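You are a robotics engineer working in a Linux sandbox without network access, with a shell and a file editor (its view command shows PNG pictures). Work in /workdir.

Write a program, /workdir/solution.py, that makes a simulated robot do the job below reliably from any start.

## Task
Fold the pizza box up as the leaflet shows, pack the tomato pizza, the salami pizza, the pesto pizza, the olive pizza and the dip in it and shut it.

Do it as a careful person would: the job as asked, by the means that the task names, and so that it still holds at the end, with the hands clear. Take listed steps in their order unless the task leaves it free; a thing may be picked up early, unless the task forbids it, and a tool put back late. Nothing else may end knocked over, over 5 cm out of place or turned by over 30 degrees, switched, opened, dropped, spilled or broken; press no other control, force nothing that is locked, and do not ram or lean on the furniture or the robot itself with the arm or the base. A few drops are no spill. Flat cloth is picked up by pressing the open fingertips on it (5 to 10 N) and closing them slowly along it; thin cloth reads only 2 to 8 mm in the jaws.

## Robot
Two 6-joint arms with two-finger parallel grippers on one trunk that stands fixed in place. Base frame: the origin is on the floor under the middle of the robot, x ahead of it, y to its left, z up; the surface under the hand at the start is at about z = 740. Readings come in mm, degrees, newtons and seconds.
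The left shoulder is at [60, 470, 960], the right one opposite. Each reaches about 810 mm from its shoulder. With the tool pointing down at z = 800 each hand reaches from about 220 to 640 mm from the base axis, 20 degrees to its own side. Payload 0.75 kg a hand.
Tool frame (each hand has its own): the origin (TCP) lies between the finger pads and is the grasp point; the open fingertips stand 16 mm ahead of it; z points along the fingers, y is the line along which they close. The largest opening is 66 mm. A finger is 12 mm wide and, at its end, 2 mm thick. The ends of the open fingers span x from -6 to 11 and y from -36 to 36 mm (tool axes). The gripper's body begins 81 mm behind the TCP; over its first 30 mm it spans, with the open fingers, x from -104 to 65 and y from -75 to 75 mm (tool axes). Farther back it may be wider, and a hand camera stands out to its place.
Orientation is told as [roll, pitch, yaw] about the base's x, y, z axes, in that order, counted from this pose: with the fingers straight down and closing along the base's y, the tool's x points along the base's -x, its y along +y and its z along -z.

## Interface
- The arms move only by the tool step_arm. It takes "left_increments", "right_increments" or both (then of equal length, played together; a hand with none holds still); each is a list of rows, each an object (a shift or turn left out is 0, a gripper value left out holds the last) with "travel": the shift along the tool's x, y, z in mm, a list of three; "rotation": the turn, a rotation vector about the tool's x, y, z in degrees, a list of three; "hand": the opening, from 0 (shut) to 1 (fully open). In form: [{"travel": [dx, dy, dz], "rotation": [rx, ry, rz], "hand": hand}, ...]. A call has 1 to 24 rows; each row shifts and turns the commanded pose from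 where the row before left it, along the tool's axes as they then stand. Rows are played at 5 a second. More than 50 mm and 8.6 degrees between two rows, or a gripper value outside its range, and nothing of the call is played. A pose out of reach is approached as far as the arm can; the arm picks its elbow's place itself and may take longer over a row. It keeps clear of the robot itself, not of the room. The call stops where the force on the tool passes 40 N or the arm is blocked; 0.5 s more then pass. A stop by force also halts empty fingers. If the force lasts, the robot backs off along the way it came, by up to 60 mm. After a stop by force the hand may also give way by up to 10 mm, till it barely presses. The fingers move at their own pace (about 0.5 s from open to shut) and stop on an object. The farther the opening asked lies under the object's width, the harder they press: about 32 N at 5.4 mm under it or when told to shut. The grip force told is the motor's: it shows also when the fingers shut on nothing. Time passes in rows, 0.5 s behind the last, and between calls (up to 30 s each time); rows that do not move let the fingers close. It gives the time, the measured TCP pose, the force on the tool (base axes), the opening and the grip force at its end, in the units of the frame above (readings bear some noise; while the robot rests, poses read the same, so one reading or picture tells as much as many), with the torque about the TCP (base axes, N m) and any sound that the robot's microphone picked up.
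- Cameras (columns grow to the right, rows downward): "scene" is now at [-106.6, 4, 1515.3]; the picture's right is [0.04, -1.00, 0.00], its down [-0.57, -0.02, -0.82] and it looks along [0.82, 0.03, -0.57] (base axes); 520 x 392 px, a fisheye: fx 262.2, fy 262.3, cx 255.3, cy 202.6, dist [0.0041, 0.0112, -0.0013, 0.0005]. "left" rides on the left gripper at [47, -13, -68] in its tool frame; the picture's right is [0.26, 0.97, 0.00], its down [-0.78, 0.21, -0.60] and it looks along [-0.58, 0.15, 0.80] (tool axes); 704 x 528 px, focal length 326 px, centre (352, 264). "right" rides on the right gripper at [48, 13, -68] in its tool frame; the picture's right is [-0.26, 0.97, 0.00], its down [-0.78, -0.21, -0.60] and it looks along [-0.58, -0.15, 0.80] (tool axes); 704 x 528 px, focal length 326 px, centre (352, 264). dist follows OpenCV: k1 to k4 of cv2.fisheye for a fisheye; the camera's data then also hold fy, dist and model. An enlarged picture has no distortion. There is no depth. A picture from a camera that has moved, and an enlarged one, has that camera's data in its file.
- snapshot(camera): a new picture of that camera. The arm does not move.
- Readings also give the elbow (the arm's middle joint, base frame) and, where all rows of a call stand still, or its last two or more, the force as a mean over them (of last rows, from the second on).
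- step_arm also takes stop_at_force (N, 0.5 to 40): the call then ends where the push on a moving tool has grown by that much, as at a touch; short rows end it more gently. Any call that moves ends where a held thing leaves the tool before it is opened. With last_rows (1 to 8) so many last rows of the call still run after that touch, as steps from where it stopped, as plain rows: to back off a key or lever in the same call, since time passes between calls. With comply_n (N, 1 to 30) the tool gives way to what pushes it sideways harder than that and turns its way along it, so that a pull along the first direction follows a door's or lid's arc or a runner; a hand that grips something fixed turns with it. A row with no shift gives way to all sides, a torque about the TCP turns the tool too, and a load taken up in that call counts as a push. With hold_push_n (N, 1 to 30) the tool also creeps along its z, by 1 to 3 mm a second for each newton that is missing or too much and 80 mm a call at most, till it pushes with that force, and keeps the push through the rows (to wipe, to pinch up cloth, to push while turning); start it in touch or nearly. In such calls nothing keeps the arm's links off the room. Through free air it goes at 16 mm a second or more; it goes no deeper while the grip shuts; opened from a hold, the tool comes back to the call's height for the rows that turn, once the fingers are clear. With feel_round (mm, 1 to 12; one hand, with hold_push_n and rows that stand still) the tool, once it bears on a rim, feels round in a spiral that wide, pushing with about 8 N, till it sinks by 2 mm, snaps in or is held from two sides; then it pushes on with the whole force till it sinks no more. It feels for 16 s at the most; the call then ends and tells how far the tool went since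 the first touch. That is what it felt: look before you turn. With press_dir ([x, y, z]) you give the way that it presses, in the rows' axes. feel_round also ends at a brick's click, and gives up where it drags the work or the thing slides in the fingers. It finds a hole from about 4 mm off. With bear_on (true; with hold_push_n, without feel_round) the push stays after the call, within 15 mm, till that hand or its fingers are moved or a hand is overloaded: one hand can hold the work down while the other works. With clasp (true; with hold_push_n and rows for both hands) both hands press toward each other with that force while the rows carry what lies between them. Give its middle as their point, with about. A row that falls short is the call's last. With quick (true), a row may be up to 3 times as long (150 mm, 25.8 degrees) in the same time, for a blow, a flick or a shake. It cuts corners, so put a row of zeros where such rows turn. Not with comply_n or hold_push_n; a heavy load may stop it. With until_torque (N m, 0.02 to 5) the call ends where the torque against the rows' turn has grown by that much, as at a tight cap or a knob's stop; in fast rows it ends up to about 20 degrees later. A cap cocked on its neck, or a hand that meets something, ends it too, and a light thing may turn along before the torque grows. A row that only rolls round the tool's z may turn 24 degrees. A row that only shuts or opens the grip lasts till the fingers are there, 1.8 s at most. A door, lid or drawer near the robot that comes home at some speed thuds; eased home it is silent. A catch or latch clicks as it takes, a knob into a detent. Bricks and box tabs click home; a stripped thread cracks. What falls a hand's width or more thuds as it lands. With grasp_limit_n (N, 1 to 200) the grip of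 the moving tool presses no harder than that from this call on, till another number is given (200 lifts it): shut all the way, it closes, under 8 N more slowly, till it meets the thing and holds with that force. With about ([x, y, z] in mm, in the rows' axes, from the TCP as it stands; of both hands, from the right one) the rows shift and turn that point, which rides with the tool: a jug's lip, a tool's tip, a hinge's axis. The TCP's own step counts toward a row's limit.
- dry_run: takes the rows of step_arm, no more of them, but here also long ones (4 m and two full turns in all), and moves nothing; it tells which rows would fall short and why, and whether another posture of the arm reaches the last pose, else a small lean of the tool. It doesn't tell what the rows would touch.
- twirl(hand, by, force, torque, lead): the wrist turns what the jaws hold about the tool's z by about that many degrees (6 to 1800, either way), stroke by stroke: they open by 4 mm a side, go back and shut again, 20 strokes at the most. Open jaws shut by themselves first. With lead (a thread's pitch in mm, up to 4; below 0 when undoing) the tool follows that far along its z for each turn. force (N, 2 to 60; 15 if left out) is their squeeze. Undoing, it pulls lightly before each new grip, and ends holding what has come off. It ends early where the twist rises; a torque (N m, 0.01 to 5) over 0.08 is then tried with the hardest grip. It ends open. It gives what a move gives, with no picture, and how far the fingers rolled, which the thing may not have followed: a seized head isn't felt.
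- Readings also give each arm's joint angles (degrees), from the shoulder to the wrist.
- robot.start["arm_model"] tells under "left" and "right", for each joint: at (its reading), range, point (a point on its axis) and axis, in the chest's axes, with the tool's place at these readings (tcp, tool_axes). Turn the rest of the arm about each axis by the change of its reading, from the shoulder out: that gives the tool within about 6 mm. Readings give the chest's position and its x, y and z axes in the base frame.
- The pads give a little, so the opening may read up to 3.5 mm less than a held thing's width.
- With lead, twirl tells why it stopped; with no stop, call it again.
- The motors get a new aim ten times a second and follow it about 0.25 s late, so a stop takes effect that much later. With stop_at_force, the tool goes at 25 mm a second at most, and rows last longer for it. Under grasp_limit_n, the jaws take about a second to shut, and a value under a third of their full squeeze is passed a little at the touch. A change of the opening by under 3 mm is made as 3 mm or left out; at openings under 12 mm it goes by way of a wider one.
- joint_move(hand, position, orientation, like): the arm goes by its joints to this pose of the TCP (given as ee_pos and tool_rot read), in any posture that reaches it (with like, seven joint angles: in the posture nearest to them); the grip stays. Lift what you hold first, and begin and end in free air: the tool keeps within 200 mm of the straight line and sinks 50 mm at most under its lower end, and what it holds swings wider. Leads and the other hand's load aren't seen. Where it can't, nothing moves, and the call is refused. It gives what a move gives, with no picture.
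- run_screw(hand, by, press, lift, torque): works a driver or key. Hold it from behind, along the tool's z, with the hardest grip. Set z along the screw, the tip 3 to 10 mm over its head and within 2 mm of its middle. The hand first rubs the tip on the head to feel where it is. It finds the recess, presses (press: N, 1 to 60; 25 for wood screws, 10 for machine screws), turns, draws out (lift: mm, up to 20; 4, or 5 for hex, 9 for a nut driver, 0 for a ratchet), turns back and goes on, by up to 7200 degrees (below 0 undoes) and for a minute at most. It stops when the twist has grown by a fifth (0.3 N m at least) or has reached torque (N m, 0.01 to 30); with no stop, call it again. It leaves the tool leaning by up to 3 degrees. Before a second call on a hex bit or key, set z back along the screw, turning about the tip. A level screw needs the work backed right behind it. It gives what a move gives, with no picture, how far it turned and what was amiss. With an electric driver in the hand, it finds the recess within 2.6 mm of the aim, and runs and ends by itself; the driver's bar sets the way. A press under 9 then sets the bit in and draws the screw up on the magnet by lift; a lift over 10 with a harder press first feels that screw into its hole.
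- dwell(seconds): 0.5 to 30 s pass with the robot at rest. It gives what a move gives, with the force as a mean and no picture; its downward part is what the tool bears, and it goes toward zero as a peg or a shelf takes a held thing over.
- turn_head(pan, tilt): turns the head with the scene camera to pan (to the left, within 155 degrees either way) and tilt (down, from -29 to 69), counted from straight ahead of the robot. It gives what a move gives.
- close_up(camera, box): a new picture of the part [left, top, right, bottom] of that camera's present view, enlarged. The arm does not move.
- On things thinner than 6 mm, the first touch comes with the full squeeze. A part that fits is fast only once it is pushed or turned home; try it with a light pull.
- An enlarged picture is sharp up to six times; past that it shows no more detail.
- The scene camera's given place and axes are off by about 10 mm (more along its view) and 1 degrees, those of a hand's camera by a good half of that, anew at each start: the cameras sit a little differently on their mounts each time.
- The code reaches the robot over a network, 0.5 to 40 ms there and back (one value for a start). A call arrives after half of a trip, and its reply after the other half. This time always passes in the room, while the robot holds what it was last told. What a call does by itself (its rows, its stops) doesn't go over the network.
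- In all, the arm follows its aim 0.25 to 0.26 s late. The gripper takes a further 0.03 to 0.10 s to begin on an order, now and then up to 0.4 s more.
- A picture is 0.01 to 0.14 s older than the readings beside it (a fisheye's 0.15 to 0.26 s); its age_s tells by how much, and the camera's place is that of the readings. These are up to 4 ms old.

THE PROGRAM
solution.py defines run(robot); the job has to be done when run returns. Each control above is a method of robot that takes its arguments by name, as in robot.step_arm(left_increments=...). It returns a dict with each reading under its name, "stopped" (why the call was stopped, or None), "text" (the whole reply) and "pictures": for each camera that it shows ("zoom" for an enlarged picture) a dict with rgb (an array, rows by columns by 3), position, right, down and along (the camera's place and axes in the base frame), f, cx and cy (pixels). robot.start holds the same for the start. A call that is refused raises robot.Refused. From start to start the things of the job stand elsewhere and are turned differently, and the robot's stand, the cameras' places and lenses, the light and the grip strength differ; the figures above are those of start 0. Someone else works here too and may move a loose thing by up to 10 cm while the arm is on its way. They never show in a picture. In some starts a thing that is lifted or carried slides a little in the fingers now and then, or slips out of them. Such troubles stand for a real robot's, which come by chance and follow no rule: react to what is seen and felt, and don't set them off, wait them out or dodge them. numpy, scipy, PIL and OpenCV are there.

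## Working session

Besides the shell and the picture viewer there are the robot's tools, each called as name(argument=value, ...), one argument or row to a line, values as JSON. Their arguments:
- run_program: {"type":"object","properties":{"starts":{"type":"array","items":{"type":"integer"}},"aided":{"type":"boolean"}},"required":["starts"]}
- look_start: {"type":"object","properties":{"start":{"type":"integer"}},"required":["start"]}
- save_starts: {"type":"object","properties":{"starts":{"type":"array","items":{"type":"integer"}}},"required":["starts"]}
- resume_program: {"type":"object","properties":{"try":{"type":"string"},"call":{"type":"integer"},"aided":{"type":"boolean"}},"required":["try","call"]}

Start 0 reads:
clock: 0.0
left_ee_pos: [338.8, 104.3, 1050.0]
left_tool_rot: [0.6, 0.3, -0.1]
left_force: [-0.9, -1.2, -0.2]
left_wrist_torque: [0.02, 0.01, 0.03]
left_width: 66.0
left_grasp_force: 0.1
left_joint angles: [52.7, 21.1, 0.0, 62.8, 0.0, 96.7, 52.6]
left_elbow: [159.0, 339.8, 1218.1]
right_ee_pos: [315.6, -160.4, 1054.1]
right_tool_rot: [-0.5, 0.4, 0.1]
right_force: [0.0, 0.7, -0.6]
right_wrist_torque: [0.0, 0.01, -0.01]
right_width: 66.0
right_grasp_force: 0.0
right_joint angles: [50.4, 8.6, 0.0, 80.2, 0.0, 91.9, 50.3]
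right_elbow: [125.8, -390.0, 1248.0]
chest position: [0.0, -0.0, 960.0]
chest axes: [[1.0, -0.0004, 0.0], [0.0004, 1.0, 0.0], [0.0, 0.0, 1.0]]
head pan, tilt: [2.3, 34.9]
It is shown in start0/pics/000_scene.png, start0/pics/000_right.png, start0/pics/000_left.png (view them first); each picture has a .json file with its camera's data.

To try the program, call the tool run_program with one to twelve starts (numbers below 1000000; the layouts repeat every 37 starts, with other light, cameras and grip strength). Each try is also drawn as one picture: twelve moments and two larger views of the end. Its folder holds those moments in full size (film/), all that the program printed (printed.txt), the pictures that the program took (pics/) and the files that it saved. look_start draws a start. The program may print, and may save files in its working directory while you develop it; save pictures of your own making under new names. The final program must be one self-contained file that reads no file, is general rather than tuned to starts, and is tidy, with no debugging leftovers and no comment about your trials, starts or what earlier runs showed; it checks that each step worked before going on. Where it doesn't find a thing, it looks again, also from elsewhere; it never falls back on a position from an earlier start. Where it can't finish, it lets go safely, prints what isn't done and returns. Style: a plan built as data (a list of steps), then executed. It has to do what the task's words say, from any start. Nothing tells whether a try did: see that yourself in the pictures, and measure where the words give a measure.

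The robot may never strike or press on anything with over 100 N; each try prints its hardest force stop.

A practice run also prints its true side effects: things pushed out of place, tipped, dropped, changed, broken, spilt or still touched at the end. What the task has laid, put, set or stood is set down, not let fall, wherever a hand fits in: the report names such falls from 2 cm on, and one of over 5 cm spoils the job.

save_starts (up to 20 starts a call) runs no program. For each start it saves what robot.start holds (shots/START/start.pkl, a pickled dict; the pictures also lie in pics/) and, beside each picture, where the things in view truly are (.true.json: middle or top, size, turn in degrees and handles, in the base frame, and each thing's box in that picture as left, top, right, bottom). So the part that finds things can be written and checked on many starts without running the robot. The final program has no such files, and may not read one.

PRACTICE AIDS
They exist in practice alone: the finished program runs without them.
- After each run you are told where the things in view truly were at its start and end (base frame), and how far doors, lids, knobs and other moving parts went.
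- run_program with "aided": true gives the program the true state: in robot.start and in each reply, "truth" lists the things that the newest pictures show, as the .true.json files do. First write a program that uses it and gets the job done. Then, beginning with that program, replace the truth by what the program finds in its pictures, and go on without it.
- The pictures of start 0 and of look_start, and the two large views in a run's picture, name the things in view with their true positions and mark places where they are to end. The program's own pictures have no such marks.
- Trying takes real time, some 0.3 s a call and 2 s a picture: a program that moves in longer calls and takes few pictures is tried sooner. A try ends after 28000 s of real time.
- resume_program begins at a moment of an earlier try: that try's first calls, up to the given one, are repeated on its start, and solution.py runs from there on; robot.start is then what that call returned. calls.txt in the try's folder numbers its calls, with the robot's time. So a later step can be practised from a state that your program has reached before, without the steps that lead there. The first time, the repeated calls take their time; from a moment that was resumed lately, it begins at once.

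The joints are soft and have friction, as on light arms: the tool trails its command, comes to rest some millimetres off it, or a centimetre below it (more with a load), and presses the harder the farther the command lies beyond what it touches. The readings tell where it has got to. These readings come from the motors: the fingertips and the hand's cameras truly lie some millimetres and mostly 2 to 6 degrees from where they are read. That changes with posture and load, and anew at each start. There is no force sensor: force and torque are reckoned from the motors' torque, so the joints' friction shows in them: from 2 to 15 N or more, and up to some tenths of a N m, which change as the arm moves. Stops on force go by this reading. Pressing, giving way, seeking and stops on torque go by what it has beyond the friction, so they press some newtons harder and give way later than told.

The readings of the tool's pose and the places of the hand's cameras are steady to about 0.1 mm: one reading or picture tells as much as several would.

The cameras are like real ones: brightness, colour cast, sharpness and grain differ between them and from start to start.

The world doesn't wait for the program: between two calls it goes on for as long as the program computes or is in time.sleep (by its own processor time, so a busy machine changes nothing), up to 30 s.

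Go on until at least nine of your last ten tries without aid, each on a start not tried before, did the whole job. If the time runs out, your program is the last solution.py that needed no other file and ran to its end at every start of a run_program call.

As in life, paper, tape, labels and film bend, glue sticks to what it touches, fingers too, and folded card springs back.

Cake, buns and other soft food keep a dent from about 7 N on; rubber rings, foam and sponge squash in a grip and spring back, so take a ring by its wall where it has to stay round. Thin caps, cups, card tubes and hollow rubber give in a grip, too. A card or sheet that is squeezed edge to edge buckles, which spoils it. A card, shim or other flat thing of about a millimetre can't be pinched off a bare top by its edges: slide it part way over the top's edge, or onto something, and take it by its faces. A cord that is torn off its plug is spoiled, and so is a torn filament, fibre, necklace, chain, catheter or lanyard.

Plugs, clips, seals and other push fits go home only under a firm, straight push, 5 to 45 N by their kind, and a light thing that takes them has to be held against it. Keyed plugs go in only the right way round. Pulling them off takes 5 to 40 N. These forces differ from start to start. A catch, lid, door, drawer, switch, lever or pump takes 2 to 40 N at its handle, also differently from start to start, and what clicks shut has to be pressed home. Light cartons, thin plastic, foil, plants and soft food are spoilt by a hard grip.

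```bash
cd /workdir; ls -laR . | head -50; for f in start0/pics/*.json; do echo $f; cat $f; echo; done; nproc; free -g; python3 -c "import sys,numpy,scipy,cv2,PIL;print(sys.version,numpy.__version__,scipy.__version__,cv2.__version__)"; pip list 2>/dev/null
```

```text
.:
total 16
drwxr-xr-x  4 agent agent 4096 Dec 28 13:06 .
drwxr-xr-x 22 root  root  4096 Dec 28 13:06 ..
drwxr-xr-x  2 agent agent 4096 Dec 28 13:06 pics
drwxr-xr-x  3 agent agent 4096 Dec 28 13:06 start0

./pics:
total 8
drwxr-xr-x 2 agent agent 4096 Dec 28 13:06 .
drwxr-xr-x 4 agent agent 4096 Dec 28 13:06 ..

./start0:
total 12
drwxr-xr-x 3 agent agent 4096 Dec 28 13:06 .
drwxr-xr-x 4 agent agent 4096 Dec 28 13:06 ..
drwxr-xr-x 2 agent agent 4096 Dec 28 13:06 pics

./start0/pics:
total 1204
drwxr-xr-x 2 agent agent   4096 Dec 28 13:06 .
drwxr-xr-x 3 agent agent   4096 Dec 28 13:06 ..
-rw-r--r-- 1 agent agent    195 Jan  1  1970 000_left.json
-rw-r--r-- 1 agent agent 440502 Jan  1  1970 000_left.png
-rw-r--r-- 1 agent agent    199 Jan  1  1970 000_right.json
-rw-r--r-- 1 agent agent 473210 Jan  1  1970 000_right.png
-rw-r--r-- 1 agent agent    269 Jan  1  1970 000_scene.json
-rw-r--r-- 1 agent agent 292228 Jan  1  1970 000_scene.png
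start0/pics/000_left.json
{"position": [291.8, 91.4, 1118.8], "right": [-0.2561, 0.9666, 0.0097], "down": [0.7789, 0.2004, 0.5942], "along": [0.5725, 0.1599, -0.8042], "f": 325.9, "cx": 352.0, "cy": 264.0, "age_s": 0.119}
start0/pics/000_right.json
{"position": [268.6, -147.1, 1122.9], "right": [0.2532, 0.9673, -0.0118], "down": [0.7804, -0.1971, 0.5935], "along": [0.5717, -0.1594, -0.8048], "f": 325.9, "cx": 352.0, "cy": 264.0, "age_s": 0.117}
start0/pics/000_scene.json
{"position": [-106.6, 4.0, 1515.3], "right": [0.039, -0.9992, 0.0], "down": [-0.5722, -0.0223, -0.8198], "along": [0.8192, 0.032, -0.5727], "f": 262.2, "cx": 255.3, "cy": 202.6, "fy": 262.3, "dist": [0.0041, 0.0112, -0.0013, 0.0005], "model": "fisheye", "age_s": 0.172}
2
               total        used        free      shared  buff/cache   available
Mem:               3           0           3           0           0           3
Swap:              0           0           0
3.13.15 (main, Aug  5 2026, 12:25:43) [GCC 15.3.0] 2.3.5 1.16.1 4.12.0
```

View /workdir/start0/pics/000_scene.png

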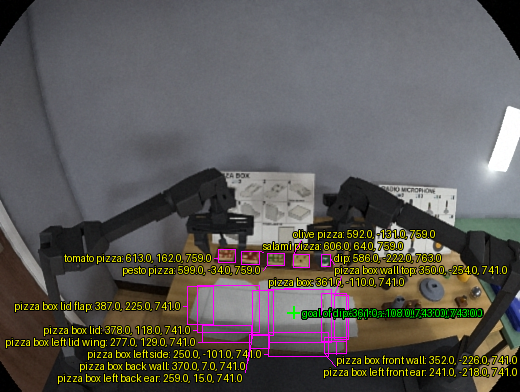

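View /workdir/start0/pics/000_right.png

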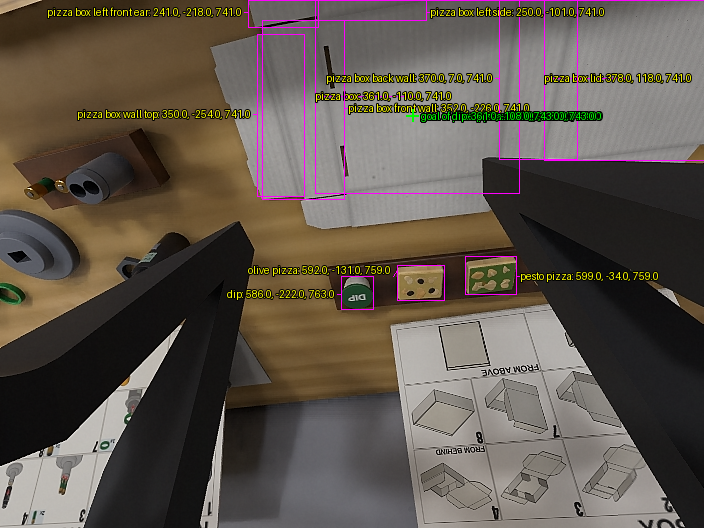

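View /workdir/start0/pics/000_left.png

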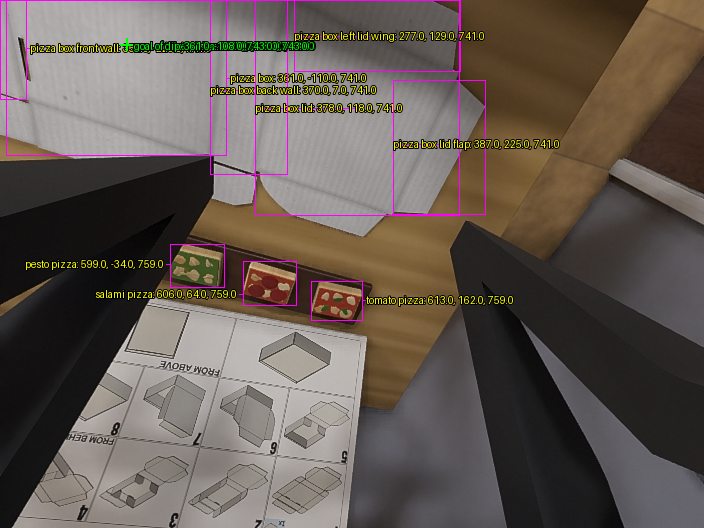

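save_starts(
  starts=[0,1,2,3,4,5,6,7,8,9,10,11,12,13,14,15,16,17,18,19],
)

```text
shots/0: start.pkl, pics/000_scene.true.json, pics/000_right.true.json, pics/000_left.true.json
shots/1: start.pkl, pics/000_scene.true.json, pics/000_right.true.json, pics/000_left.true.json
shots/2: start.pkl, pics/000_scene.true.json, pics/000_right.true.json, pics/000_left.true.json
shots/3: start.pkl, pics/000_scene.true.json, pics/000_right.true.json, pics/000_left.true.json
shots/4: start.pkl, pics/000_scene.true.json, pics/000_right.true.json, pics/000_left.true.json
shots/5: start.pkl, pics/000_scene.true.json, pics/000_right.true.json, pics/000_left.true.json
shots/6: start.pkl, pics/000_scene.true.json, pics/000_right.true.json, pics/000_left.true.json
shots/7: start.pkl, pics/000_scene.true.json, pics/000_right.true.json, pics/000_left.true.json
shots/8: start.pkl, pics/000_scene.true.json, pics/000_right.true.json, pics/000_left.true.json
shots/9: start.pkl, pics/000_scene.true.json, pics/000_right.true.json, pics/000_left.true.json
shots/10: start.pkl, pics/000_scene.true.json, pics/000_right.true.json, pics/000_left.true.json
shots/11: start.pkl, pics/000_scene.true.json, pics/000_right.true.json, pics/000_left.true.json
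shots/12: start.pkl, pics/000_scene.true.json, pics/000_right.true.json, pics/000_left.true.json
shots/13: start.pkl, pics/000_scene.true.json, pics/000_right.true.json, pics/000_left.true.json
shots/14: start.pkl, pics/000_scene.true.json, pics/000_right.true.json, pics/000_left.true.json
shots/15: start.pkl, pics/000_scene.true.json, pics/000_right.true.json, pics/000_left.true.json
shots/16: start.pkl, pics/000_scene.true.json, pics/000_right.true.json, pics/000_left.true.json
shots/17: start.pkl, pics/000_scene.true.json, pics/000_right.true.json, pics/000_left.true.json
shots/18: start.pkl, pics/000_scene.true.json, pics/000_right.true.json, pics/000_left.true.json
shots/19: start.pkl, pics/000_scene.true.json, pics/000_right.true.json, pics/000_left.true.json
```

```bash
cd /workdir; ls -R shots | head -40; cat shots/0/pics/*scene*.true.json; python3 -c "
import pickle
d=pickle.load(open('shots/0/start.pkl','rb'))
for k,v in d.items():
    if k!='pictures': print(k,':',v)
"
```

```text
shots:
0
1
10
11
12
13
14
15
16
17
18
19
2
3
4
5
6
7
8
9

shots/0:
pics
start.pkl

shots/0/pics:
000_left.json
000_left.png
000_left.true.json
000_right.json
000_right.png
000_right.true.json
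000_scene.json
000_scene.png
000_scene.true.json

shots/1:
pics
start.pkl
{"time_s": 0.0, "things": [{"name": "pizza box", "centre": [361.0, -110.0, 741.0], "size": [173.0, 183.0, 3.0], "yaw": -4.0, "tilt": 0, "foot_top_z": [740.0, 743.0], "box": [268, 289, 331, 342]}, {"name": "tomato pizza", "centre": [613.0, 162.0, 759.0], "size": [64.0, 52.0, 19.0], "yaw": -91.0, "tilt": 0, "foot_top_z": [750.0, 769.0], "box": [218, 249, 235, 262]}, {"name": "pizza box inside", "top": [361.0, -108.0, 743.0], "size": [146.0, 146.0], "yaw": -4.0}, {"name": "salami pizza", "centre": [606.0, 64.0, 759.0], "size": [64.0, 52.0, 19.0], "yaw": -96.0, "tilt": 0, "foot_top_z": [750.0, 769.0], "box": [241, 251, 259, 264]}, {"name": "pesto pizza", "centre": [599.0, -34.0, 759.0], "size": [64.0, 52.0, 19.0], "yaw": -92.0, "tilt": 0, "foot_top_z": [750.0, 769.0], "box": [267, 253, 284, 265]}, {"name": "olive pizza", "centre": [592.0, -131.0, 759.0], "size": [64.0, 52.0, 19.0], "yaw": -97.0, "tilt": 0, "foot_top_z": [750.0, 769.0], "box": [293, 254, 309, 267]}, {"name": "dip", "centre": [586.0, -222.0, 763.0], "size": [46.0, 46.0, 27.0], "yaw": -94.0, "tilt": 0, "foot_top_z": [750.0, 777.0], "box": [321, 254, 330, 266]}, {"name": "pizza box lid", "centre": [378.0, 118.0, 741.0], "moves": "turns", "axis": [1.0, -0.08, 0.0], "pivot": [372.0, 31.0, 741.0], "now": 0.0, "shut_open": [90.0, 0.0], "box": [197, 285, 259, 332]}, {"name": "pizza box left lid wing", "centre": [277.0, 129.0, 741.0], "handles": [[264.0, 141.0, 741.0]], "moves": "turns", "axis": [0.08, 1.0, 0.0], "pivot": [297.0, 124.0, 741.0], "now": 0.0, "shut_open": [90.0, 0.0], "box": [202, 325, 251, 342]}, {"name": "pizza box front wall", "centre": [352.0, -226.0, 741.0], "moves": "turns", "axis": [-1.0, 0.08, 0.0], "pivot": [354.0, -201.0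, 741.0], "now": -0.0, "shut_open": [90.0, 0.0], "box": [321, 293, 346, 341]}, {"name": "pizza box left side", "centre": [250.0, -101.0, 741.0], "moves": "turns", "axis": [0.08, 1.0, 0.0], "pivot": [275.0, -103.0, 741.0], "now": 0.0, "shut_open": [90.0, 0.0], "box": [268, 332, 328, 356]}, {"name": "pizza box back wall", "centre": [370.0, 7.0, 741.0], "moves": "turns", "axis": [1.0, -0.08, 0.0], "pivot": [368.0, -18.0, 741.0], "now": -0.0, "shut_open": [90.0, 0.0], "box": [252, 290, 273, 335]}, {"name": "pizza box left front ear", "centre": [241.0, -218.0, 741.0], "handles": [[249.0, -242.0, 741.0]], "moves": "turns", "axis": [-1.0, 0.08, 0.0], "pivot": [243.0, -189.0, 741.0], "now": -0.0, "shut_open": [90.0, 0.0], "box": [324, 337, 346, 353]}, {"name": "pizza box wall top", "centre": [350.0, -254.0, 741.0], "moves": "turns", "axis": [-1.0, 0.08, 0.0], "pivot": [350.0, -251.0, 741.0], "now": -0.0, "shut_open": [90.0, 0.0], "box": [334, 295, 348, 339]}, {"name": "pizza box left back ear", "centre": [259.0, 15.0, 741.0], "handles": [[270.0, 35.0, 741.0]], "moves": "turns", "axis": [1.0, -0.08, 0.0], "pivot": [256.0, -13.0, 741.0], "now": 0.0, "shut_open": [90.0, 0.0], "box": [249, 334, 269, 348]}, {"name": "pizza box lid flap", "centre": [387.0, 225.0, 741.0], "handles": [[388.0, 238.0, 741.0]], "moves": "turns", "axis": [1.0, -0.08, 0.0], "pivot": [385.0, 204.0, 741.0], "now": 0.0, "shut_open": [90.0, 0.0], "box": [187, 286, 213, 324]}]}stopped : None
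text : clock: 0.0
left_ee_pos: [338.8, 104.3, 1050.0]
left_tool_rot: [0.6, 0.3, -0.1]
left_force: [-0.9, -1.2, -0.2]
left_wrist_torque: [0.02, 0.01, 0.03]
left_width: 66.0
left_grasp_force: 0.1
left_joint angles: [52.7, 21.1, 0.0, 62.8, 0.0, 96.7, 52.6]
left_elbow: [159.0, 339.8, 1218.1]
right_ee_pos: [315.6, -160.4, 1054.1]
right_tool_rot: [-0.5, 0.4, 0.1]
right_force: [0.0, 0.7, -0.6]
right_wrist_torque: [0.0, 0.01, -0.01]
right_width: 66.0
right_grasp_force: 0.0
right_joint angles: [50.4, 8.6, 0.0, 80.2, 0.0, 91.9, 50.3]
right_elbow: [125.8, -390.0, 1248.0]
chest position: [0.0, -0.0, 960.0]
chest axes: [[1.0, -0.0004, 0.0], [0.0004, 1.0, 0.0], [0.0, 0.0, 1.0]]
head pan, tilt: [2.3, 34.9]
clock : 0.0
left_ee_pos : [338.8, 104.3, 1050.0]
left_tool_rot : [0.6, 0.3, -0.1]
left_force : [-0.9, -1.2, -0.2]
left_wrist_torque : [0.02, 0.01, 0.03]
left_width : 66.0
left_grasp_force : 0.1
left_joint angles : [52.7, 21.1, 0.0, 62.8, 0.0, 96.7, 52.6]
left_elbow : [159.0, 339.8, 1218.1]
right_ee_pos : [315.6, -160.4, 1054.1]
right_tool_rot : [-0.5, 0.4, 0.1]
right_force : [0.0, 0.7, -0.6]
right_wrist_torque : [0.0, 0.01, -0.01]
right_width : 66.0
right_grasp_force : 0.0
right_joint angles : [50.4, 8.6, 0.0, 80.2, 0.0, 91.9, 50.3]
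right_elbow : [125.8, -390.0, 1248.0]
chest position : [0.0, -0.0, 960.0]
chest axes : [[1.0, -0.0004, 0.0], [0.0004, 1.0, 0.0], [0.0, 0.0, 1.0]]
head pan, tilt : [2.3, 34.9]
arm_model : {'left': {'at': [52.69, 21.12, 0.0, 62.84, -0.04, 96.73, 52.6], 'range': [[-175.0, 175.0], [-104.0, 70.0], [0.0, 0.0], [2.0, 178.0], [-175.0, 175.0], [-105.0, 126.0], [-175.0, 175.0]], 'point': [[60.0, 470.0, -48.0], [60.0, 470.0, 0.0], [60.0, 470.0, 0.0], [159.2, 339.8, 258.4], [279.7, 181.6, 279.4], [340.0, 102.5, 290.0], [339.3, 103.6, 185.2]], 'axis': [[0.0, 0.0, -1.0], [0.7954, 0.6061, 0.0], [0.0, 0.0, 0.0], [0.7954, 0.6061, 0.0], [-0.6027, 0.791, -0.1052], [0.7953, 0.6062, 0.0007], [0.0067, -0.0099, 0.9999]], 'slides': [False, False, False, False, False, False, False], 'tcp': [338.8, 104.5, 90.2], 'tool_axes': [[-1.0, 0.0007, 0.0059], [0.0008, 1.0, 0.0099], [-0.0059, 0.0099, -0.9999]]}, 'right': {'at': [50.44, 8.65, 0.0, 80.16, 0.03, 91.87, 50.29], 'range': [[-175.0, 175.0], [-104.0, 70.0], [0.0, 0.0], [2.0, 178.0], [-175.0, 175.0], [-105.0, 126.0], [-175.0, 175.0]], 'point': [[60.0, -470.0, -48.1], [60.0, -470.0, 0.0], [60.0, -470.0, 0.0], [126.2, -389.8, 287.6], [253.6, -235.7, 291.8], [317.2, -158.6, 293.8], [316.4, -159.5, 189.1]], 'axis': [[0.0, 0.0, 1.0], [-0.771, 0.6368, 0.0], [0.0, 0.0, 0.0], [-0.771, 0.6368, 0.0], [0.6367, 0.7708, 0.0207], [-0.771, 0.6368, 0.0004], [-0.0079, -0.0089, -0.9999]], 'slides': [False, False, False, False, False, False, False], 'tcp': [315.7, -160.3, 94.1], 'tool_axes': [[-1.0, -0.0019, 0.0071], [-0.0019, 1.0, -0.0089], [-0.0071, -0.0089, -0.9999]]}}
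```

```bash
cd /workdir; cat > summ.py <<'E'
import json,glob,pickle
for s in range(37):
    try: fs=sorted(glob.glob(f'shots/{s}/pics/*.true.json'))
    except: continue
    if not fs: continue
    T={}
    for f in fs:
        for t in json.load(open(f))['things']: T[t['name']]=t
    b=T['pizza box']
    d=pickle.load(open(f'shots/{s}/start.pkl','rb'))
    print(s,b['centre'],b['size'],b['yaw'],'lid',T['pizza box lid']['centre'],[ (n[:3],T[n]['centre'],T[n]['yaw'],T[n]['size']) for n in T if n.endswith('pizza') or n=='dip'], d['head pan, tilt'], d['chest position'])
import sys
T={}
for f in sorted(glob.glob(f'shots/0/pics/*.true.json')):
    for t in json.load(open(f))['things']: T[t['name']]=t
for n in T: print(T[n])
E
python3 summ.py
cat > solution.py <<'E'
import numpy as np
def run(robot):
    r=robot.turn_head(pan=0,tilt=45)
    r=robot.close_up(camera="scene",box=[200,120,330,220])
    r=robot.close_up(camera="left",box=[0,290,380,528])
    r=robot.close_up(camera="right",box=[380,300,704,528])
    print(r['text'])
E
```

```text
0 [361.0, -110.0, 741.0] [173.0, 183.0, 3.0] -4.0 lid [378.0, 118.0, 741.0] [('tom', [613.0, 162.0, 759.0], -91.0, [64.0, 52.0, 19.0]), ('sal', [606.0, 64.0, 759.0], -96.0, [64.0, 52.0, 19.0]), ('pes', [599.0, -34.0, 759.0], -92.0, [64.0, 52.0, 19.0]), ('oli', [592.0, -131.0, 759.0], -97.0, [64.0, 52.0, 19.0]), ('dip', [586.0, -222.0, 763.0], -94.0, [46.0, 46.0, 27.0])] [2.3, 34.9] [0.0, -0.0, 960.0]
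1 [339.0, -141.0, 741.0] [173.0, 183.0, 3.0] 2.0 lid [331.0, 87.0, 741.0] [('tom', [591.0, 44.0, 759.0], -86.0, [64.0, 52.0, 19.0]), ('sal', [594.0, -53.0, 759.0], -91.0, [64.0, 52.0, 19.0]), ('pes', [596.0, -151.0, 759.0], -87.0, [64.0, 52.0, 19.0]), ('oli', [599.0, -249.0, 759.0], -92.0, [64.0, 52.0, 19.0]), ('dip', [601.0, -340.0, 763.0], -89.0, [46.0, 46.0, 27.0])] [-16.3, 50.2] [-0.0, 0.1, 960.0]
2 [271.0, 4.0, 741.0] [173.0, 183.0, 3.0] 1.0 lid [266.0, 232.0, 741.0] [('tom', [528.0, 186.0, 759.0], -87.0, [64.0, 52.0, 19.0]), ('sal', [528.0, 88.0, 759.0], -92.0, [64.0, 52.0, 19.0]), ('pes', [527.0, -10.0, 759.0], -88.0, [64.0, 52.0, 19.0]), ('oli', [527.0, -108.0, 759.0], -93.0, [64.0, 52.0, 19.0]), ('dip', [527.0, -199.0, 763.0], -90.0, [46.0, 46.0, 27.0])] [-11.4, 51.1] [0.0, -0.0, 960.1]
3 [300.0, 58.0, 741.0] [173.0, 183.0, 3.0] -5.0 lid [319.0, 285.0, 741.0] [('tom', [552.0, 160.0, 759.0], -92.0, [64.0, 52.0, 19.0]), ('sal', [544.0, 63.0, 759.0], -97.0, [64.0, 52.0, 19.0]), ('pes', [535.0, -35.0, 759.0], -93.0, [64.0, 52.0, 19.0]), ('oli', [527.0, -132.0, 759.0], -98.0, [64.0, 52.0, 19.0]), ('dip', [519.0, -223.0, 763.0], -95.0, [46.0, 46.0, 27.0])] [1.8, 52.0] [0.2, 0.1, 959.9]
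4 [317.0, -108.0, 741.0] [173.0, 183.0, 3.0] 17.0 lid [250.0, 110.0, 741.0] [('tom', [533.0, 209.0, 759.0], -88.0, [64.0, 52.0, 19.0]), ('sal', [530.0, 111.0, 759.0], -93.0, [64.0, 52.0, 19.0]), ('pes', [528.0, 13.0, 759.0], -89.0, [64.0, 52.0, 19.0]), ('oli', [526.0, -85.0, 759.0], -94.0, [64.0, 52.0, 19.0]), ('dip', [524.0, -176.0, 763.0], -91.0, [46.0, 46.0, 27.0])] [18.8, 68.8] [0.1, 0.1, 960.0]
5 [291.0, -103.0, 741.0] [173.0, 183.0, 3.0] -3.0 lid [304.0, 124.0, 741.0] [('tom', [563.0, 164.0, 759.0], -88.0, [64.0, 52.0, 19.0]), ('sal', [560.0, 66.0, 759.0], -93.0, [64.0, 52.0, 19.0]), ('pes', [558.0, -32.0, 759.0], -89.0, [64.0, 52.0, 19.0]), ('oli', [556.0, -130.0, 759.0], -94.0, [64.0, 52.0, 19.0]), ('dip', [553.0, -221.0, 763.0], -91.0, [46.0, 46.0, 27.0])] [24.2, 68.8] [-0.1, 0.2, 960.0]
6 [316.0, -44.0, 741.0] [173.0, 183.0, 3.0] 19.0 lid [240.0, 171.0, 741.0] [('tom', [569.0, 228.0, 759.0], -92.0, [64.0, 52.0, 19.0]), ('sal', [560.0, 130.0, 759.0], -97.0, [64.0, 52.0, 19.0]), ('pes', [551.0, 32.0, 759.0], -93.0, [64.0, 52.0, 19.0]), ('oli', [542.0, -65.0, 759.0], -98.0, [64.0, 52.0, 19.0]), ('dip', [534.0, -156.0, 763.0], -95.0, [46.0, 46.0, 27.0])] [-14.1, 45.8] [0.1, 0.0, 960.0]
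7 [297.0, -101.0, 741.0] [173.0, 183.0, 3.0] 14.0 lid [241.0, 120.0, 741.0] [('tom', [524.0, 266.0, 759.0], -84.0, [64.0, 52.0, 19.0]), ('sal', [530.0, 168.0, 759.0], -89.0, [64.0, 52.0, 19.0]), ('pes', [535.0, 70.0, 759.0], -85.0, [64.0, 52.0, 19.0]), ('oli', [540.0, -27.0, 759.0], -90.0, [64.0, 52.0, 19.0]), ('dip', [544.0, -118.0, 763.0], -87.0, [46.0, 46.0, 27.0])] [11.7, 58.4] [-0.1, 0.0, 960.0]
8 [348.0, -74.0, 741.0] [173.0, 183.0, 3.0] -21.0 lid [429.0, 139.0, 741.0] [('tom', [605.0, 129.0, 759.0], -95.0, [64.0, 52.0, 19.0]), ('sal', [592.0, 32.0, 759.0], -100.0, [64.0, 52.0, 19.0]), ('pes', [579.0, -65.0, 759.0], -96.0, [64.0, 52.0, 19.0]), ('oli', [566.0, -162.0, 759.0], -101.0, [64.0, 52.0, 19.0]), ('dip', [554.0, -252.0, 763.0], -98.0, [46.0, 46.0, 27.0])] [23.0, 68.0] [0.1, -0.0, 959.9]
9 [320.0, -123.0, 741.0] [173.0, 183.0, 3.0] 12.0 lid [271.0, 100.0, 741.0] [('tom', [567.0, 25.0, 759.0], -87.0, [64.0, 52.0, 19.0]), ('sal', [567.0, -73.0, 759.0], -92.0, [64.0, 52.0, 19.0]), ('pes', [568.0, -171.0, 759.0], -88.0, [64.0, 52.0, 19.0]), ('oli', [568.0, -269.0, 759.0], -93.0, [64.0, 52.0, 19.0]), ('dip', [569.0, -360.0, 763.0], -90.0, [46.0, 46.0, 27.0])] [-32.9, 68.8] [0.0, -0.2, 960.0]
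10 [301.0, -15.0, 741.0] [173.0, 183.0, 3.0] 29.0 lid [191.0, 185.0, 741.0] [('tom', [522.0, 266.0, 759.0], -82.0, [64.0, 52.0, 19.0]), ('sal', [531.0, 169.0, 759.0], -87.0, [64.0, 52.0, 19.0]), ('pes', [539.0, 71.0, 759.0], -83.0, [64.0, 52.0, 19.0]), ('oli', [547.0, -27.0, 759.0], -88.0, [64.0, 52.0, 19.0]), ('dip', [555.0, -117.0, 763.0], -85.0, [46.0, 46.0, 27.0])] [-20.3, 68.8] [-0.1, 0.1, 960.0]Traceback (most recent call last):
  File "/workdir/summ.py", line 11, in <module>
    print(s,b['centre'],b['size'],b['yaw'],'lid',T['pizza box lid']['centre'],[ (n[:3],T[n]['centre'],T[n]['yaw'],T[n]['size']) for n in T if n.endswith('pizza') or n=='dip'], d['head pan, tilt'], d['chest position'])
                                                 ~^^^^^^^^^^^^^^^^^
KeyError: 'pizza box lid'
```

run_program(
  starts=[0],
  aided=true,
)

```text
start 0: the program ran to its end; ended at 1 s after 4 calls; force stops 0; side effects: none; picture: runs/002_start0/film.png
truly, at the start (base frame, mm): pizza box middle [361.0, -110.0, 741.0], turned -4.0 degrees; tomato pizza middle [613.0, 162.0, 759.0], turned -91.0 degrees; pizza box inside top [361.0, -108.0, 743.0], turned -4.0 degrees; salami pizza middle [606.0, 64.0, 759.0], turned -96.0 degrees; pesto pizza middle [599.0, -34.0, 759.0], turned -92.0 degrees; olive pizza middle [592.0, -131.0, 759.0], turned -97.0 degrees; dip middle [586.0, -222.0, 763.0], turned -94.0 degrees; pizza box lid middle [378.0, 118.0, 741.0], turned to 0.0 degrees (shut 90.0, open 0.0); pizza box left lid wing middle [277.0, 129.0, 741.0], turned to 0.0 degrees (shut 90.0, open 0.0); pizza box front wall middle [352.0, -226.0, 741.0], turned to -0.0 degrees (shut 90.0, open 0.0); pizza box left side middle [250.0, -101.0, 741.0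], turned to 0.0 degrees (shut 90.0, open 0.0); pizza box back wall middle [370.0, 7.0, 741.0], turned to -0.0 degrees (shut 90.0, open 0.0); pizza box left front ear middle [241.0, -218.0, 741.0], turned to -0.0 degrees (shut 90.0, open 0.0); pizza box wall top middle [350.0, -254.0, 741.0], turned to -0.0 degrees (shut 90.0, open 0.0); pizza box left back ear middle [259.0, 15.0, 741.0], turned to 0.0 degrees (shut 90.0, open 0.0); pizza box lid flap middle [387.0, 225.0, 741.0], turned to 0.0 degrees (shut 90.0, open 0.0)
truly, at the end (base frame, mm): pizza box middle [361.0, -110.0, 741.0], turned -4.0 degrees; tomato pizza middle [613.0, 162.0, 759.0], turned -91.0 degrees; pizza box inside top [361.0, -108.0, 743.0], turned -4.0 degrees; salami pizza middle [606.0, 64.0, 759.0], turned -96.0 degrees; pesto pizza middle [599.0, -34.0, 759.0], turned -92.0 degrees; olive pizza middle [592.0, -131.0, 759.0], turned -97.0 degrees; dip middle [586.0, -222.0, 763.0], turned -94.0 degrees; pizza box lid middle [378.0, 118.0, 741.0], turned to 0.0 degrees (shut 90.0, open 0.0); pizza box left lid wing middle [277.0, 129.0, 741.0], turned to 0.0 degrees (shut 90.0, open 0.0); pizza box front wall middle [352.0, -226.0, 741.0], turned to -0.0 degrees (shut 90.0, open 0.0); pizza box left side middle [250.0, -101.0, 741.0], turned to 0.0 degrees (shut 90.0, open 0.0); pizza box left front ear middle [241.0, -218.0, 741.0], turned to -0.0 degrees (shut 90.0, open 0.0); pizza box back wall middle [370.0, 7.0, 741.0], turned to -0.0 degrees (shut 90.0, open 0.0); pizza box wall top middle [350.0, -254.0, 741.0], turned to -0.0 degrees (shut 90.0, open 0.0); pizza box left back ear middle [259.0, 15.0, 741.0], turned to 0.0 degrees (shut 90.0, open 0.0); pizza box lid flap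 middle [387.0, 225.0, 741.0], turned to 0.0 degrees (shut 90.0, open 0.0)
truly, parts that move: pizza box lid turns from 90 (shut) to 0 (open) degrees: 0 at the start, 0 to 0 on the way, 0 at the end; pizza box left lid wing turns from 90 (shut) to 0 (open) degrees: 0 at the start, 0 to 0 on the way, 0 at the end; pizza box front wall turns from 90 (shut) to 0 (open) degrees: -0 at the start, -0 to -0 on the way, -0 at the end; pizza box left side turns from 90 (shut) to 0 (open) degrees: 0 at the start, 0 to 0 on the way, 0 at the end; pizza box back wall turns from 90 (shut) to 0 (open) degrees: -0 at the start, -0 to -0 on the way, -0 at the end; pizza box left front ear turns from 90 (shut) to 0 (open) degrees: -0 at the start, -0 to -0 on the way, -0 at the end; pizza box wall top turns from 90 (shut) to 0 (open) degrees: -0 at the start, -0 to -0 on the way, -0 at the end; pizza box left back ear turns from 90 (shut) to 0 (open) degrees: 0 at the start, 0 to 0 on the way, 0 at the end
2.17 times; it has an f, cx and cy of its own
```

```bash
cd /workdir; ls -R runs/002_start0; cat runs/002_start0/calls.txt; sed -i "s/'lid',T\['pizza box lid'\]\['centre'\],//; s/T\[n\]\['size'\]//" summ.py; python3 summ.py
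```

```text
runs/002_start0:
calls.txt
film
film.png
pics
printed.txt
solution.py

runs/002_start0/film:
00_0s.png
01_0s.png
02_0s.png
03_0s.png
04_0s.png
05_0s.png
06_1s.png
07_1s.png
08_1s.png
09_1s.png
10_1s.png
11_1s.png

runs/002_start0/pics:
000_left.json
000_left.png
000_right.json
000_right.png
000_scene.json
000_scene.png
002_zoom.json
002_zoom.png
003_zoom.json
003_zoom.png
004_zoom.json
004_zoom.png
1 1.1 s turn_head
2 1.2 s close_up
3 1.2 s close_up
4 1.2 s close_up
0 [361.0, -110.0, 741.0] [173.0, 183.0, 3.0] -4.0 [('tom', [613.0, 162.0, 759.0], -91.0), ('sal', [606.0, 64.0, 759.0], -96.0), ('pes', [599.0, -34.0, 759.0], -92.0), ('oli', [592.0, -131.0, 759.0], -97.0), ('dip', [586.0, -222.0, 763.0], -94.0)] [2.3, 34.9] [0.0, -0.0, 960.0]
1 [339.0, -141.0, 741.0] [173.0, 183.0, 3.0] 2.0 [('tom', [591.0, 44.0, 759.0], -86.0), ('sal', [594.0, -53.0, 759.0], -91.0), ('pes', [596.0, -151.0, 759.0], -87.0), ('oli', [599.0, -249.0, 759.0], -92.0), ('dip', [601.0, -340.0, 763.0], -89.0)] [-16.3, 50.2] [-0.0, 0.1, 960.0]
2 [271.0, 4.0, 741.0] [173.0, 183.0, 3.0] 1.0 [('tom', [528.0, 186.0, 759.0], -87.0), ('sal', [528.0, 88.0, 759.0], -92.0), ('pes', [527.0, -10.0, 759.0], -88.0), ('oli', [527.0, -108.0, 759.0], -93.0), ('dip', [527.0, -199.0, 763.0], -90.0)] [-11.4, 51.1] [0.0, -0.0, 960.1]
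3 [300.0, 58.0, 741.0] [173.0, 183.0, 3.0] -5.0 [('tom', [552.0, 160.0, 759.0], -92.0), ('sal', [544.0, 63.0, 759.0], -97.0), ('pes', [535.0, -35.0, 759.0], -93.0), ('oli', [527.0, -132.0, 759.0], -98.0), ('dip', [519.0, -223.0, 763.0], -95.0)] [1.8, 52.0] [0.2, 0.1, 959.9]
4 [317.0, -108.0, 741.0] [173.0, 183.0, 3.0] 17.0 [('tom', [533.0, 209.0, 759.0], -88.0), ('sal', [530.0, 111.0, 759.0], -93.0), ('pes', [528.0, 13.0, 759.0], -89.0), ('oli', [526.0, -85.0, 759.0], -94.0), ('dip', [524.0, -176.0, 763.0], -91.0)] [18.8, 68.8] [0.1, 0.1, 960.0]
5 [291.0, -103.0, 741.0] [173.0, 183.0, 3.0] -3.0 [('tom', [563.0, 164.0, 759.0], -88.0), ('sal', [560.0, 66.0, 759.0], -93.0), ('pes', [558.0, -32.0, 759.0], -89.0), ('oli', [556.0, -130.0, 759.0], -94.0), ('dip', [553.0, -221.0, 763.0], -91.0)] [24.2, 68.8] [-0.1, 0.2, 960.0]
6 [316.0, -44.0, 741.0] [173.0, 183.0, 3.0] 19.0 [('tom', [569.0, 228.0, 759.0], -92.0), ('sal', [560.0, 130.0, 759.0], -97.0), ('pes', [551.0, 32.0, 759.0], -93.0), ('oli', [542.0, -65.0, 759.0], -98.0), ('dip', [534.0, -156.0, 763.0], -95.0)] [-14.1, 45.8] [0.1, 0.0, 960.0]
7 [297.0, -101.0, 741.0] [173.0, 183.0, 3.0] 14.0 [('tom', [524.0, 266.0, 759.0], -84.0), ('sal', [530.0, 168.0, 759.0], -89.0), ('pes', [535.0, 70.0, 759.0], -85.0), ('oli', [540.0, -27.0, 759.0], -90.0), ('dip', [544.0, -118.0, 763.0], -87.0)] [11.7, 58.4] [-0.1, 0.0, 960.0]
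8 [348.0, -74.0, 741.0] [173.0, 183.0, 3.0] -21.0 [('tom', [605.0, 129.0, 759.0], -95.0), ('sal', [592.0, 32.0, 759.0], -100.0), ('pes', [579.0, -65.0, 759.0], -96.0), ('oli', [566.0, -162.0, 759.0], -101.0), ('dip', [554.0, -252.0, 763.0], -98.0)] [23.0, 68.0] [0.1, -0.0, 959.9]
9 [320.0, -123.0, 741.0] [173.0, 183.0, 3.0] 12.0 [('tom', [567.0, 25.0, 759.0], -87.0), ('sal', [567.0, -73.0, 759.0], -92.0), ('pes', [568.0, -171.0, 759.0], -88.0), ('oli', [568.0, -269.0, 759.0], -93.0), ('dip', [569.0, -360.0, 763.0], -90.0)] [-32.9, 68.8] [0.0, -0.2, 960.0]
10 [301.0, -15.0, 741.0] [173.0, 183.0, 3.0] 29.0 [('tom', [522.0, 266.0, 759.0], -82.0), ('sal', [531.0, 169.0, 759.0], -87.0), ('pes', [539.0, 71.0, 759.0], -83.0), ('oli', [547.0, -27.0, 759.0], -88.0), ('dip', [555.0, -117.0, 763.0], -85.0)] [-20.3, 68.8] [-0.1, 0.1, 960.0]
11 [289.0, 62.0, 741.0] [173.0, 183.0, 3.0] -27.0 [('tom', [563.0, -284.0, 759.0], 95.0), ('sal', [559.0, -186.0, 759.0], 90.0), ('pes', [555.0, -88.0, 759.0], 94.0), ('oli', [552.0, 10.0, 759.0], 89.0), ('dip', [548.0, 101.0, 763.0], 92.0)] [25.3, 68.8] [0.1, -0.1, 959.9]
12 [314.0, -48.0, 741.0] [173.0, 183.0, 3.0] 16.0 [('tom', [555.0, -228.0, 759.0], 88.0), ('sal', [563.0, -131.0, 759.0], 83.0), ('pes', [571.0, -33.0, 759.0], 87.0), ('oli', [579.0, 65.0, 759.0], 82.0), ('dip', [586.0, 155.0, 763.0], 85.0)] [17.5, 56.2] [-0.0, -0.1, 959.9]
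13 [386.0, -163.0, 741.0] [173.0, 183.0, 3.0] -9.0 [('tom', [588.0, 207.0, 759.0], -87.0), ('sal', [587.0, 109.0, 759.0], -92.0), ('pes', [587.0, 11.0, 759.0], -88.0), ('oli', [587.0, -87.0, 759.0], -93.0), ('dip', [587.0, -178.0, 763.0], -90.0)] [-26.0, 51.2] [0.2, -0.1, 960.0]
14 [337.0, 64.0, 741.0] [173.0, 183.0, 3.0] 6.0 [('tom', [620.0, 228.0, 759.0], -91.0), ('sal', [614.0, 131.0, 759.0], -96.0), ('pes', [607.0, 33.0, 759.0], -92.0), ('oli', [601.0, -65.0, 759.0], -97.0), ('dip', [595.0, -156.0, 763.0], -94.0)] [6.1, 62.1] [0.1, 0.1, 959.9]
15 [290.0, 2.0, 741.0] [173.0, 183.0, 3.0] 19.0 [('tom', [511.0, 230.0, 759.0], -80.0), ('sal', [523.0, 132.0, 759.0], -85.0), ('pes', [535.0, 35.0, 759.0], -81.0), ('oli', [547.0, -62.0, 759.0], -86.0), ('dip', [558.0, -152.0, 763.0], -83.0)] [26.9, 43.3] [0.1, 0.2, 960.2]
16 [290.0, -12.0, 741.0] [173.0, 183.0, 3.0] 28.0 [('tom', [542.0, 204.0, 759.0], -90.0), ('sal', [537.0, 106.0, 759.0], -95.0), ('pes', [532.0, 8.0, 759.0], -91.0), ('oli', [526.0, -90.0, 759.0], -96.0), ('dip', [521.0, -181.0, 763.0], -93.0)] [24.8, 61.0] [-0.2, 0.0, 960.1]
17 [311.0, -78.0, 741.0] [173.0, 183.0, 3.0] -11.0 [('tom', [540.0, 71.0, 759.0], -86.0), ('sal', [542.0, -27.0, 759.0], -91.0), ('pes', [543.0, -125.0, 759.0], -87.0), ('oli', [544.0, -223.0, 759.0], -92.0), ('dip', [545.0, -314.0, 763.0], -89.0)] [-19.0, 66.7] [-0.1, 0.0, 960.1]
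18 [325.0, -169.0, 741.0] [173.0, 183.0, 3.0] 18.0 [('tom', [518.0, 46.0, 759.0], -83.0), ('sal', [525.0, -52.0, 759.0], -88.0), ('pes', [532.0, -150.0, 759.0], -84.0), ('oli', [539.0, -247.0, 759.0], -89.0), ('dip', [546.0, -338.0, 763.0], -86.0)] [-0.9, 49.5] [-0.2, 0.1, 960.0]
19 [331.0, -119.0, 741.0] [173.0, 183.0, 3.0] 13.0 [('tom', [536.0, 141.0, 759.0], -84.0), ('sal', [541.0, 43.0, 759.0], -89.0), ('pes', [546.0, -55.0, 759.0], -85.0), ('oli', [550.0, -153.0, 759.0], -90.0), ('dip', [555.0, -244.0, 763.0], -87.0)] [-3.0, 60.7] [0.1, 0.1, 959.9]
{'name': 'pizza box', 'centre': [361.0, -110.0, 741.0], 'size': [173.0, 183.0, 3.0], 'yaw': -4.0, 'tilt': 0, 'foot_top_z': [740.0, 743.0], 'box': [268, 289, 331, 342]}
{'name': 'tomato pizza', 'centre': [613.0, 162.0, 759.0], 'size': [64.0, 52.0, 19.0], 'yaw': -91.0, 'tilt': 0, 'foot_top_z': [750.0, 769.0], 'box': [218, 249, 235, 262]}
{'name': 'pizza box inside', 'top': [361.0, -108.0, 743.0], 'size': [146.0, 146.0], 'yaw': -4.0}
{'name': 'salami pizza', 'centre': [606.0, 64.0, 759.0], 'size': [64.0, 52.0, 19.0], 'yaw': -96.0, 'tilt': 0, 'foot_top_z': [750.0, 769.0], 'box': [241, 251, 259, 264]}
{'name': 'pesto pizza', 'centre': [599.0, -34.0, 759.0], 'size': [64.0, 52.0, 19.0], 'yaw': -92.0, 'tilt': 0, 'foot_top_z': [750.0, 769.0], 'box': [267, 253, 284, 265]}
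{'name': 'olive pizza', 'centre': [592.0, -131.0, 759.0], 'size': [64.0, 52.0, 19.0], 'yaw': -97.0, 'tilt': 0, 'foot_top_z': [750.0, 769.0], 'box': [293, 254, 309, 267]}
{'name': 'dip', 'centre': [586.0, -222.0, 763.0], 'size': [46.0, 46.0, 27.0], 'yaw': -94.0, 'tilt': 0, 'foot_top_z': [750.0, 777.0], 'box': [321, 254, 330, 266]}
{'name': 'pizza box lid', 'centre': [378.0, 118.0, 741.0], 'moves': 'turns', 'axis': [1.0, -0.08, 0.0], 'pivot': [372.0, 31.0, 741.0], 'now': 0.0, 'shut_open': [90.0, 0.0], 'box': [197, 285, 259, 332]}
{'name': 'pizza box left lid wing', 'centre': [277.0, 129.0, 741.0], 'handles': [[264.0, 141.0, 741.0]], 'moves': 'turns', 'axis': [0.08, 1.0, 0.0], 'pivot': [297.0, 124.0, 741.0], 'now': 0.0, 'shut_open': [90.0, 0.0], 'box': [202, 325, 251, 342]}
{'name': 'pizza box front wall', 'centre': [352.0, -226.0, 741.0], 'moves': 'turns', 'axis': [-1.0, 0.08, 0.0], 'pivot': [354.0, -201.0, 741.0], 'now': -0.0, 'shut_open': [90.0, 0.0], 'box': [321, 293, 346, 341]}
{'name': 'pizza box left side', 'centre': [250.0, -101.0, 741.0], 'moves': 'turns', 'axis': [0.08, 1.0, 0.0], 'pivot': [275.0, -103.0, 741.0], 'now': 0.0, 'shut_open': [90.0, 0.0], 'box': [268, 332, 328, 356]}
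{'name': 'pizza box back wall', 'centre': [370.0, 7.0, 741.0], 'moves': 'turns', 'axis': [1.0, -0.08, 0.0], 'pivot': [368.0, -18.0, 741.0], 'now': -0.0, 'shut_open': [90.0, 0.0], 'box': [252, 290, 273, 335]}
{'name': 'pizza box left front ear', 'centre': [241.0, -218.0, 741.0], 'handles': [[249.0, -242.0, 741.0]], 'moves': 'turns', 'axis': [-1.0, 0.08, 0.0], 'pivot': [243.0, -189.0, 741.0], 'now': -0.0, 'shut_open': [90.0, 0.0], 'box': [324, 337, 346, 353]}
{'name': 'pizza box wall top', 'centre': [350.0, -254.0, 741.0], 'moves': 'turns', 'axis': [-1.0, 0.08, 0.0], 'pivot': [350.0, -251.0, 741.0], 'now': -0.0, 'shut_open': [90.0, 0.0], 'box': [334, 295, 348, 339]}
{'name': 'pizza box left back ear', 'centre': [259.0, 15.0, 741.0], 'handles': [[270.0, 35.0, 741.0]], 'moves': 'turns', 'axis': [1.0, -0.08, 0.0], 'pivot': [256.0, -13.0, 741.0], 'now': 0.0, 'shut_open': [90.0, 0.0], 'box': [249, 334, 269, 348]}
{'name': 'pizza box lid flap', 'centre': [387.0, 225.0, 741.0], 'handles': [[388.0, 238.0, 741.0]], 'moves': 'turns', 'axis': [1.0, -0.08, 0.0], 'pivot': [385.0, 204.0, 741.0], 'now': 0.0, 'shut_open': [90.0, 0.0], 'box': [187, 286, 213, 324]}
```

View /workdir/runs/002_start0/film.png

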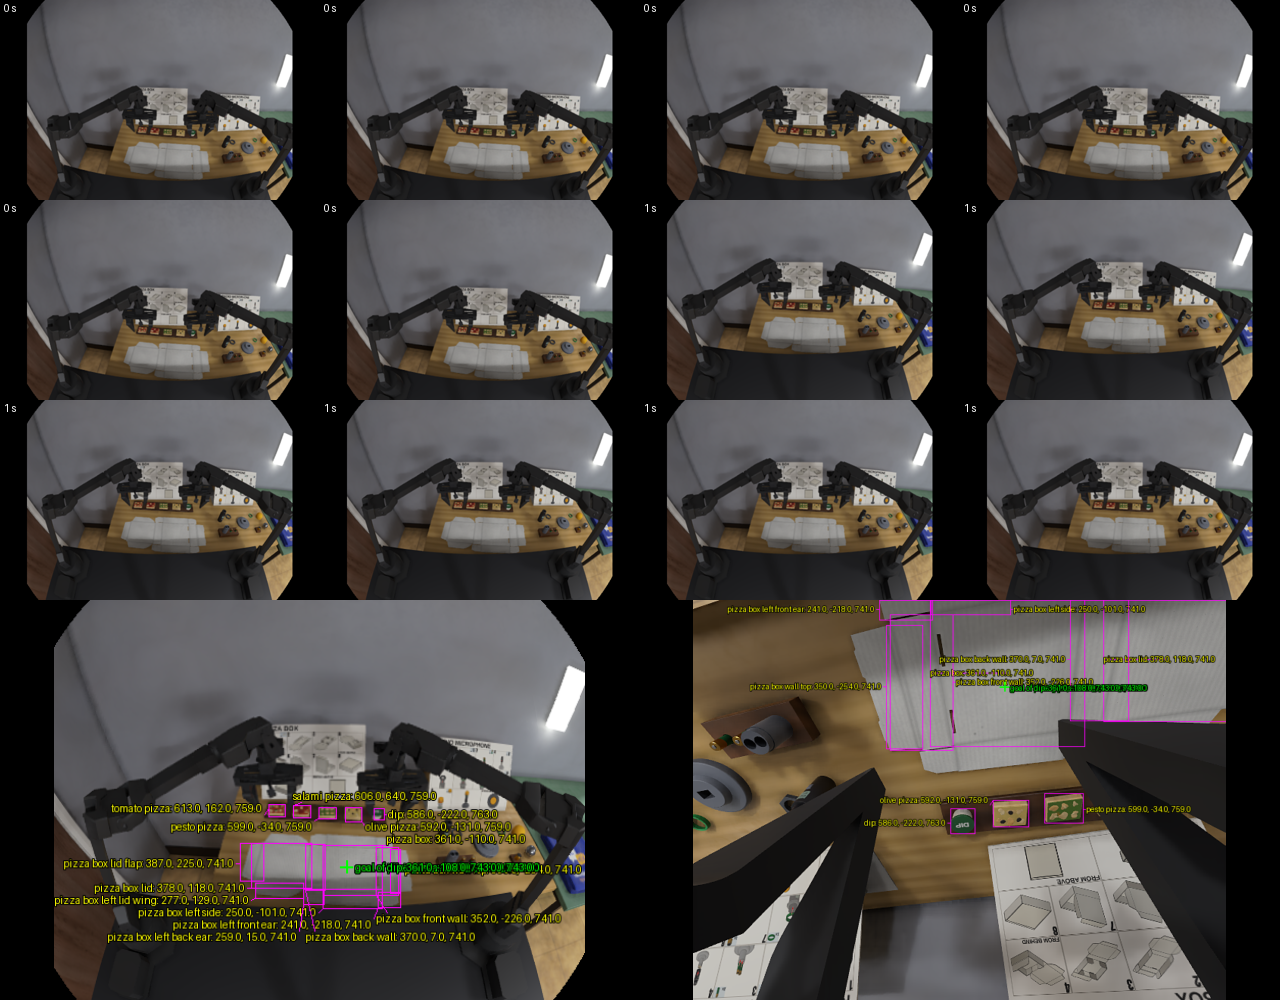

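```bash
cd /workdir; cat > solution.py <<'E'
import numpy as np
def run(robot):
    r=robot.step_arm(left_increments=[{"travel":[0,40,0]}]*7,right_increments=[{"travel":[0,-40,0]}]*7)
    print(r['text']); print(r.keys(), r['pictures'].keys())
    r=robot.turn_head(pan=0,tilt=45)
    r=robot.snapshot(camera="scene")
    r=robot.close_up(camera="scene",box=[205,120,325,210])
    r=robot.close_up(camera="scene",box=[170,200,370,350])
    r=robot.close_up(camera="scene",box=[215,125,275,170])
    print(r['text'])
E
python3 - <<'E'
import cv2,numpy as np
ims=[cv2.imread(f'/workdir/shots/{s}/pics/000_scene.png') for s in range(1,13)]
cv2.imwrite('/workdir/m.png',np.vstack([np.hstack(ims[i*3:i*3+3]) for i in range(4)]))
E
```

```text
(no output)
```

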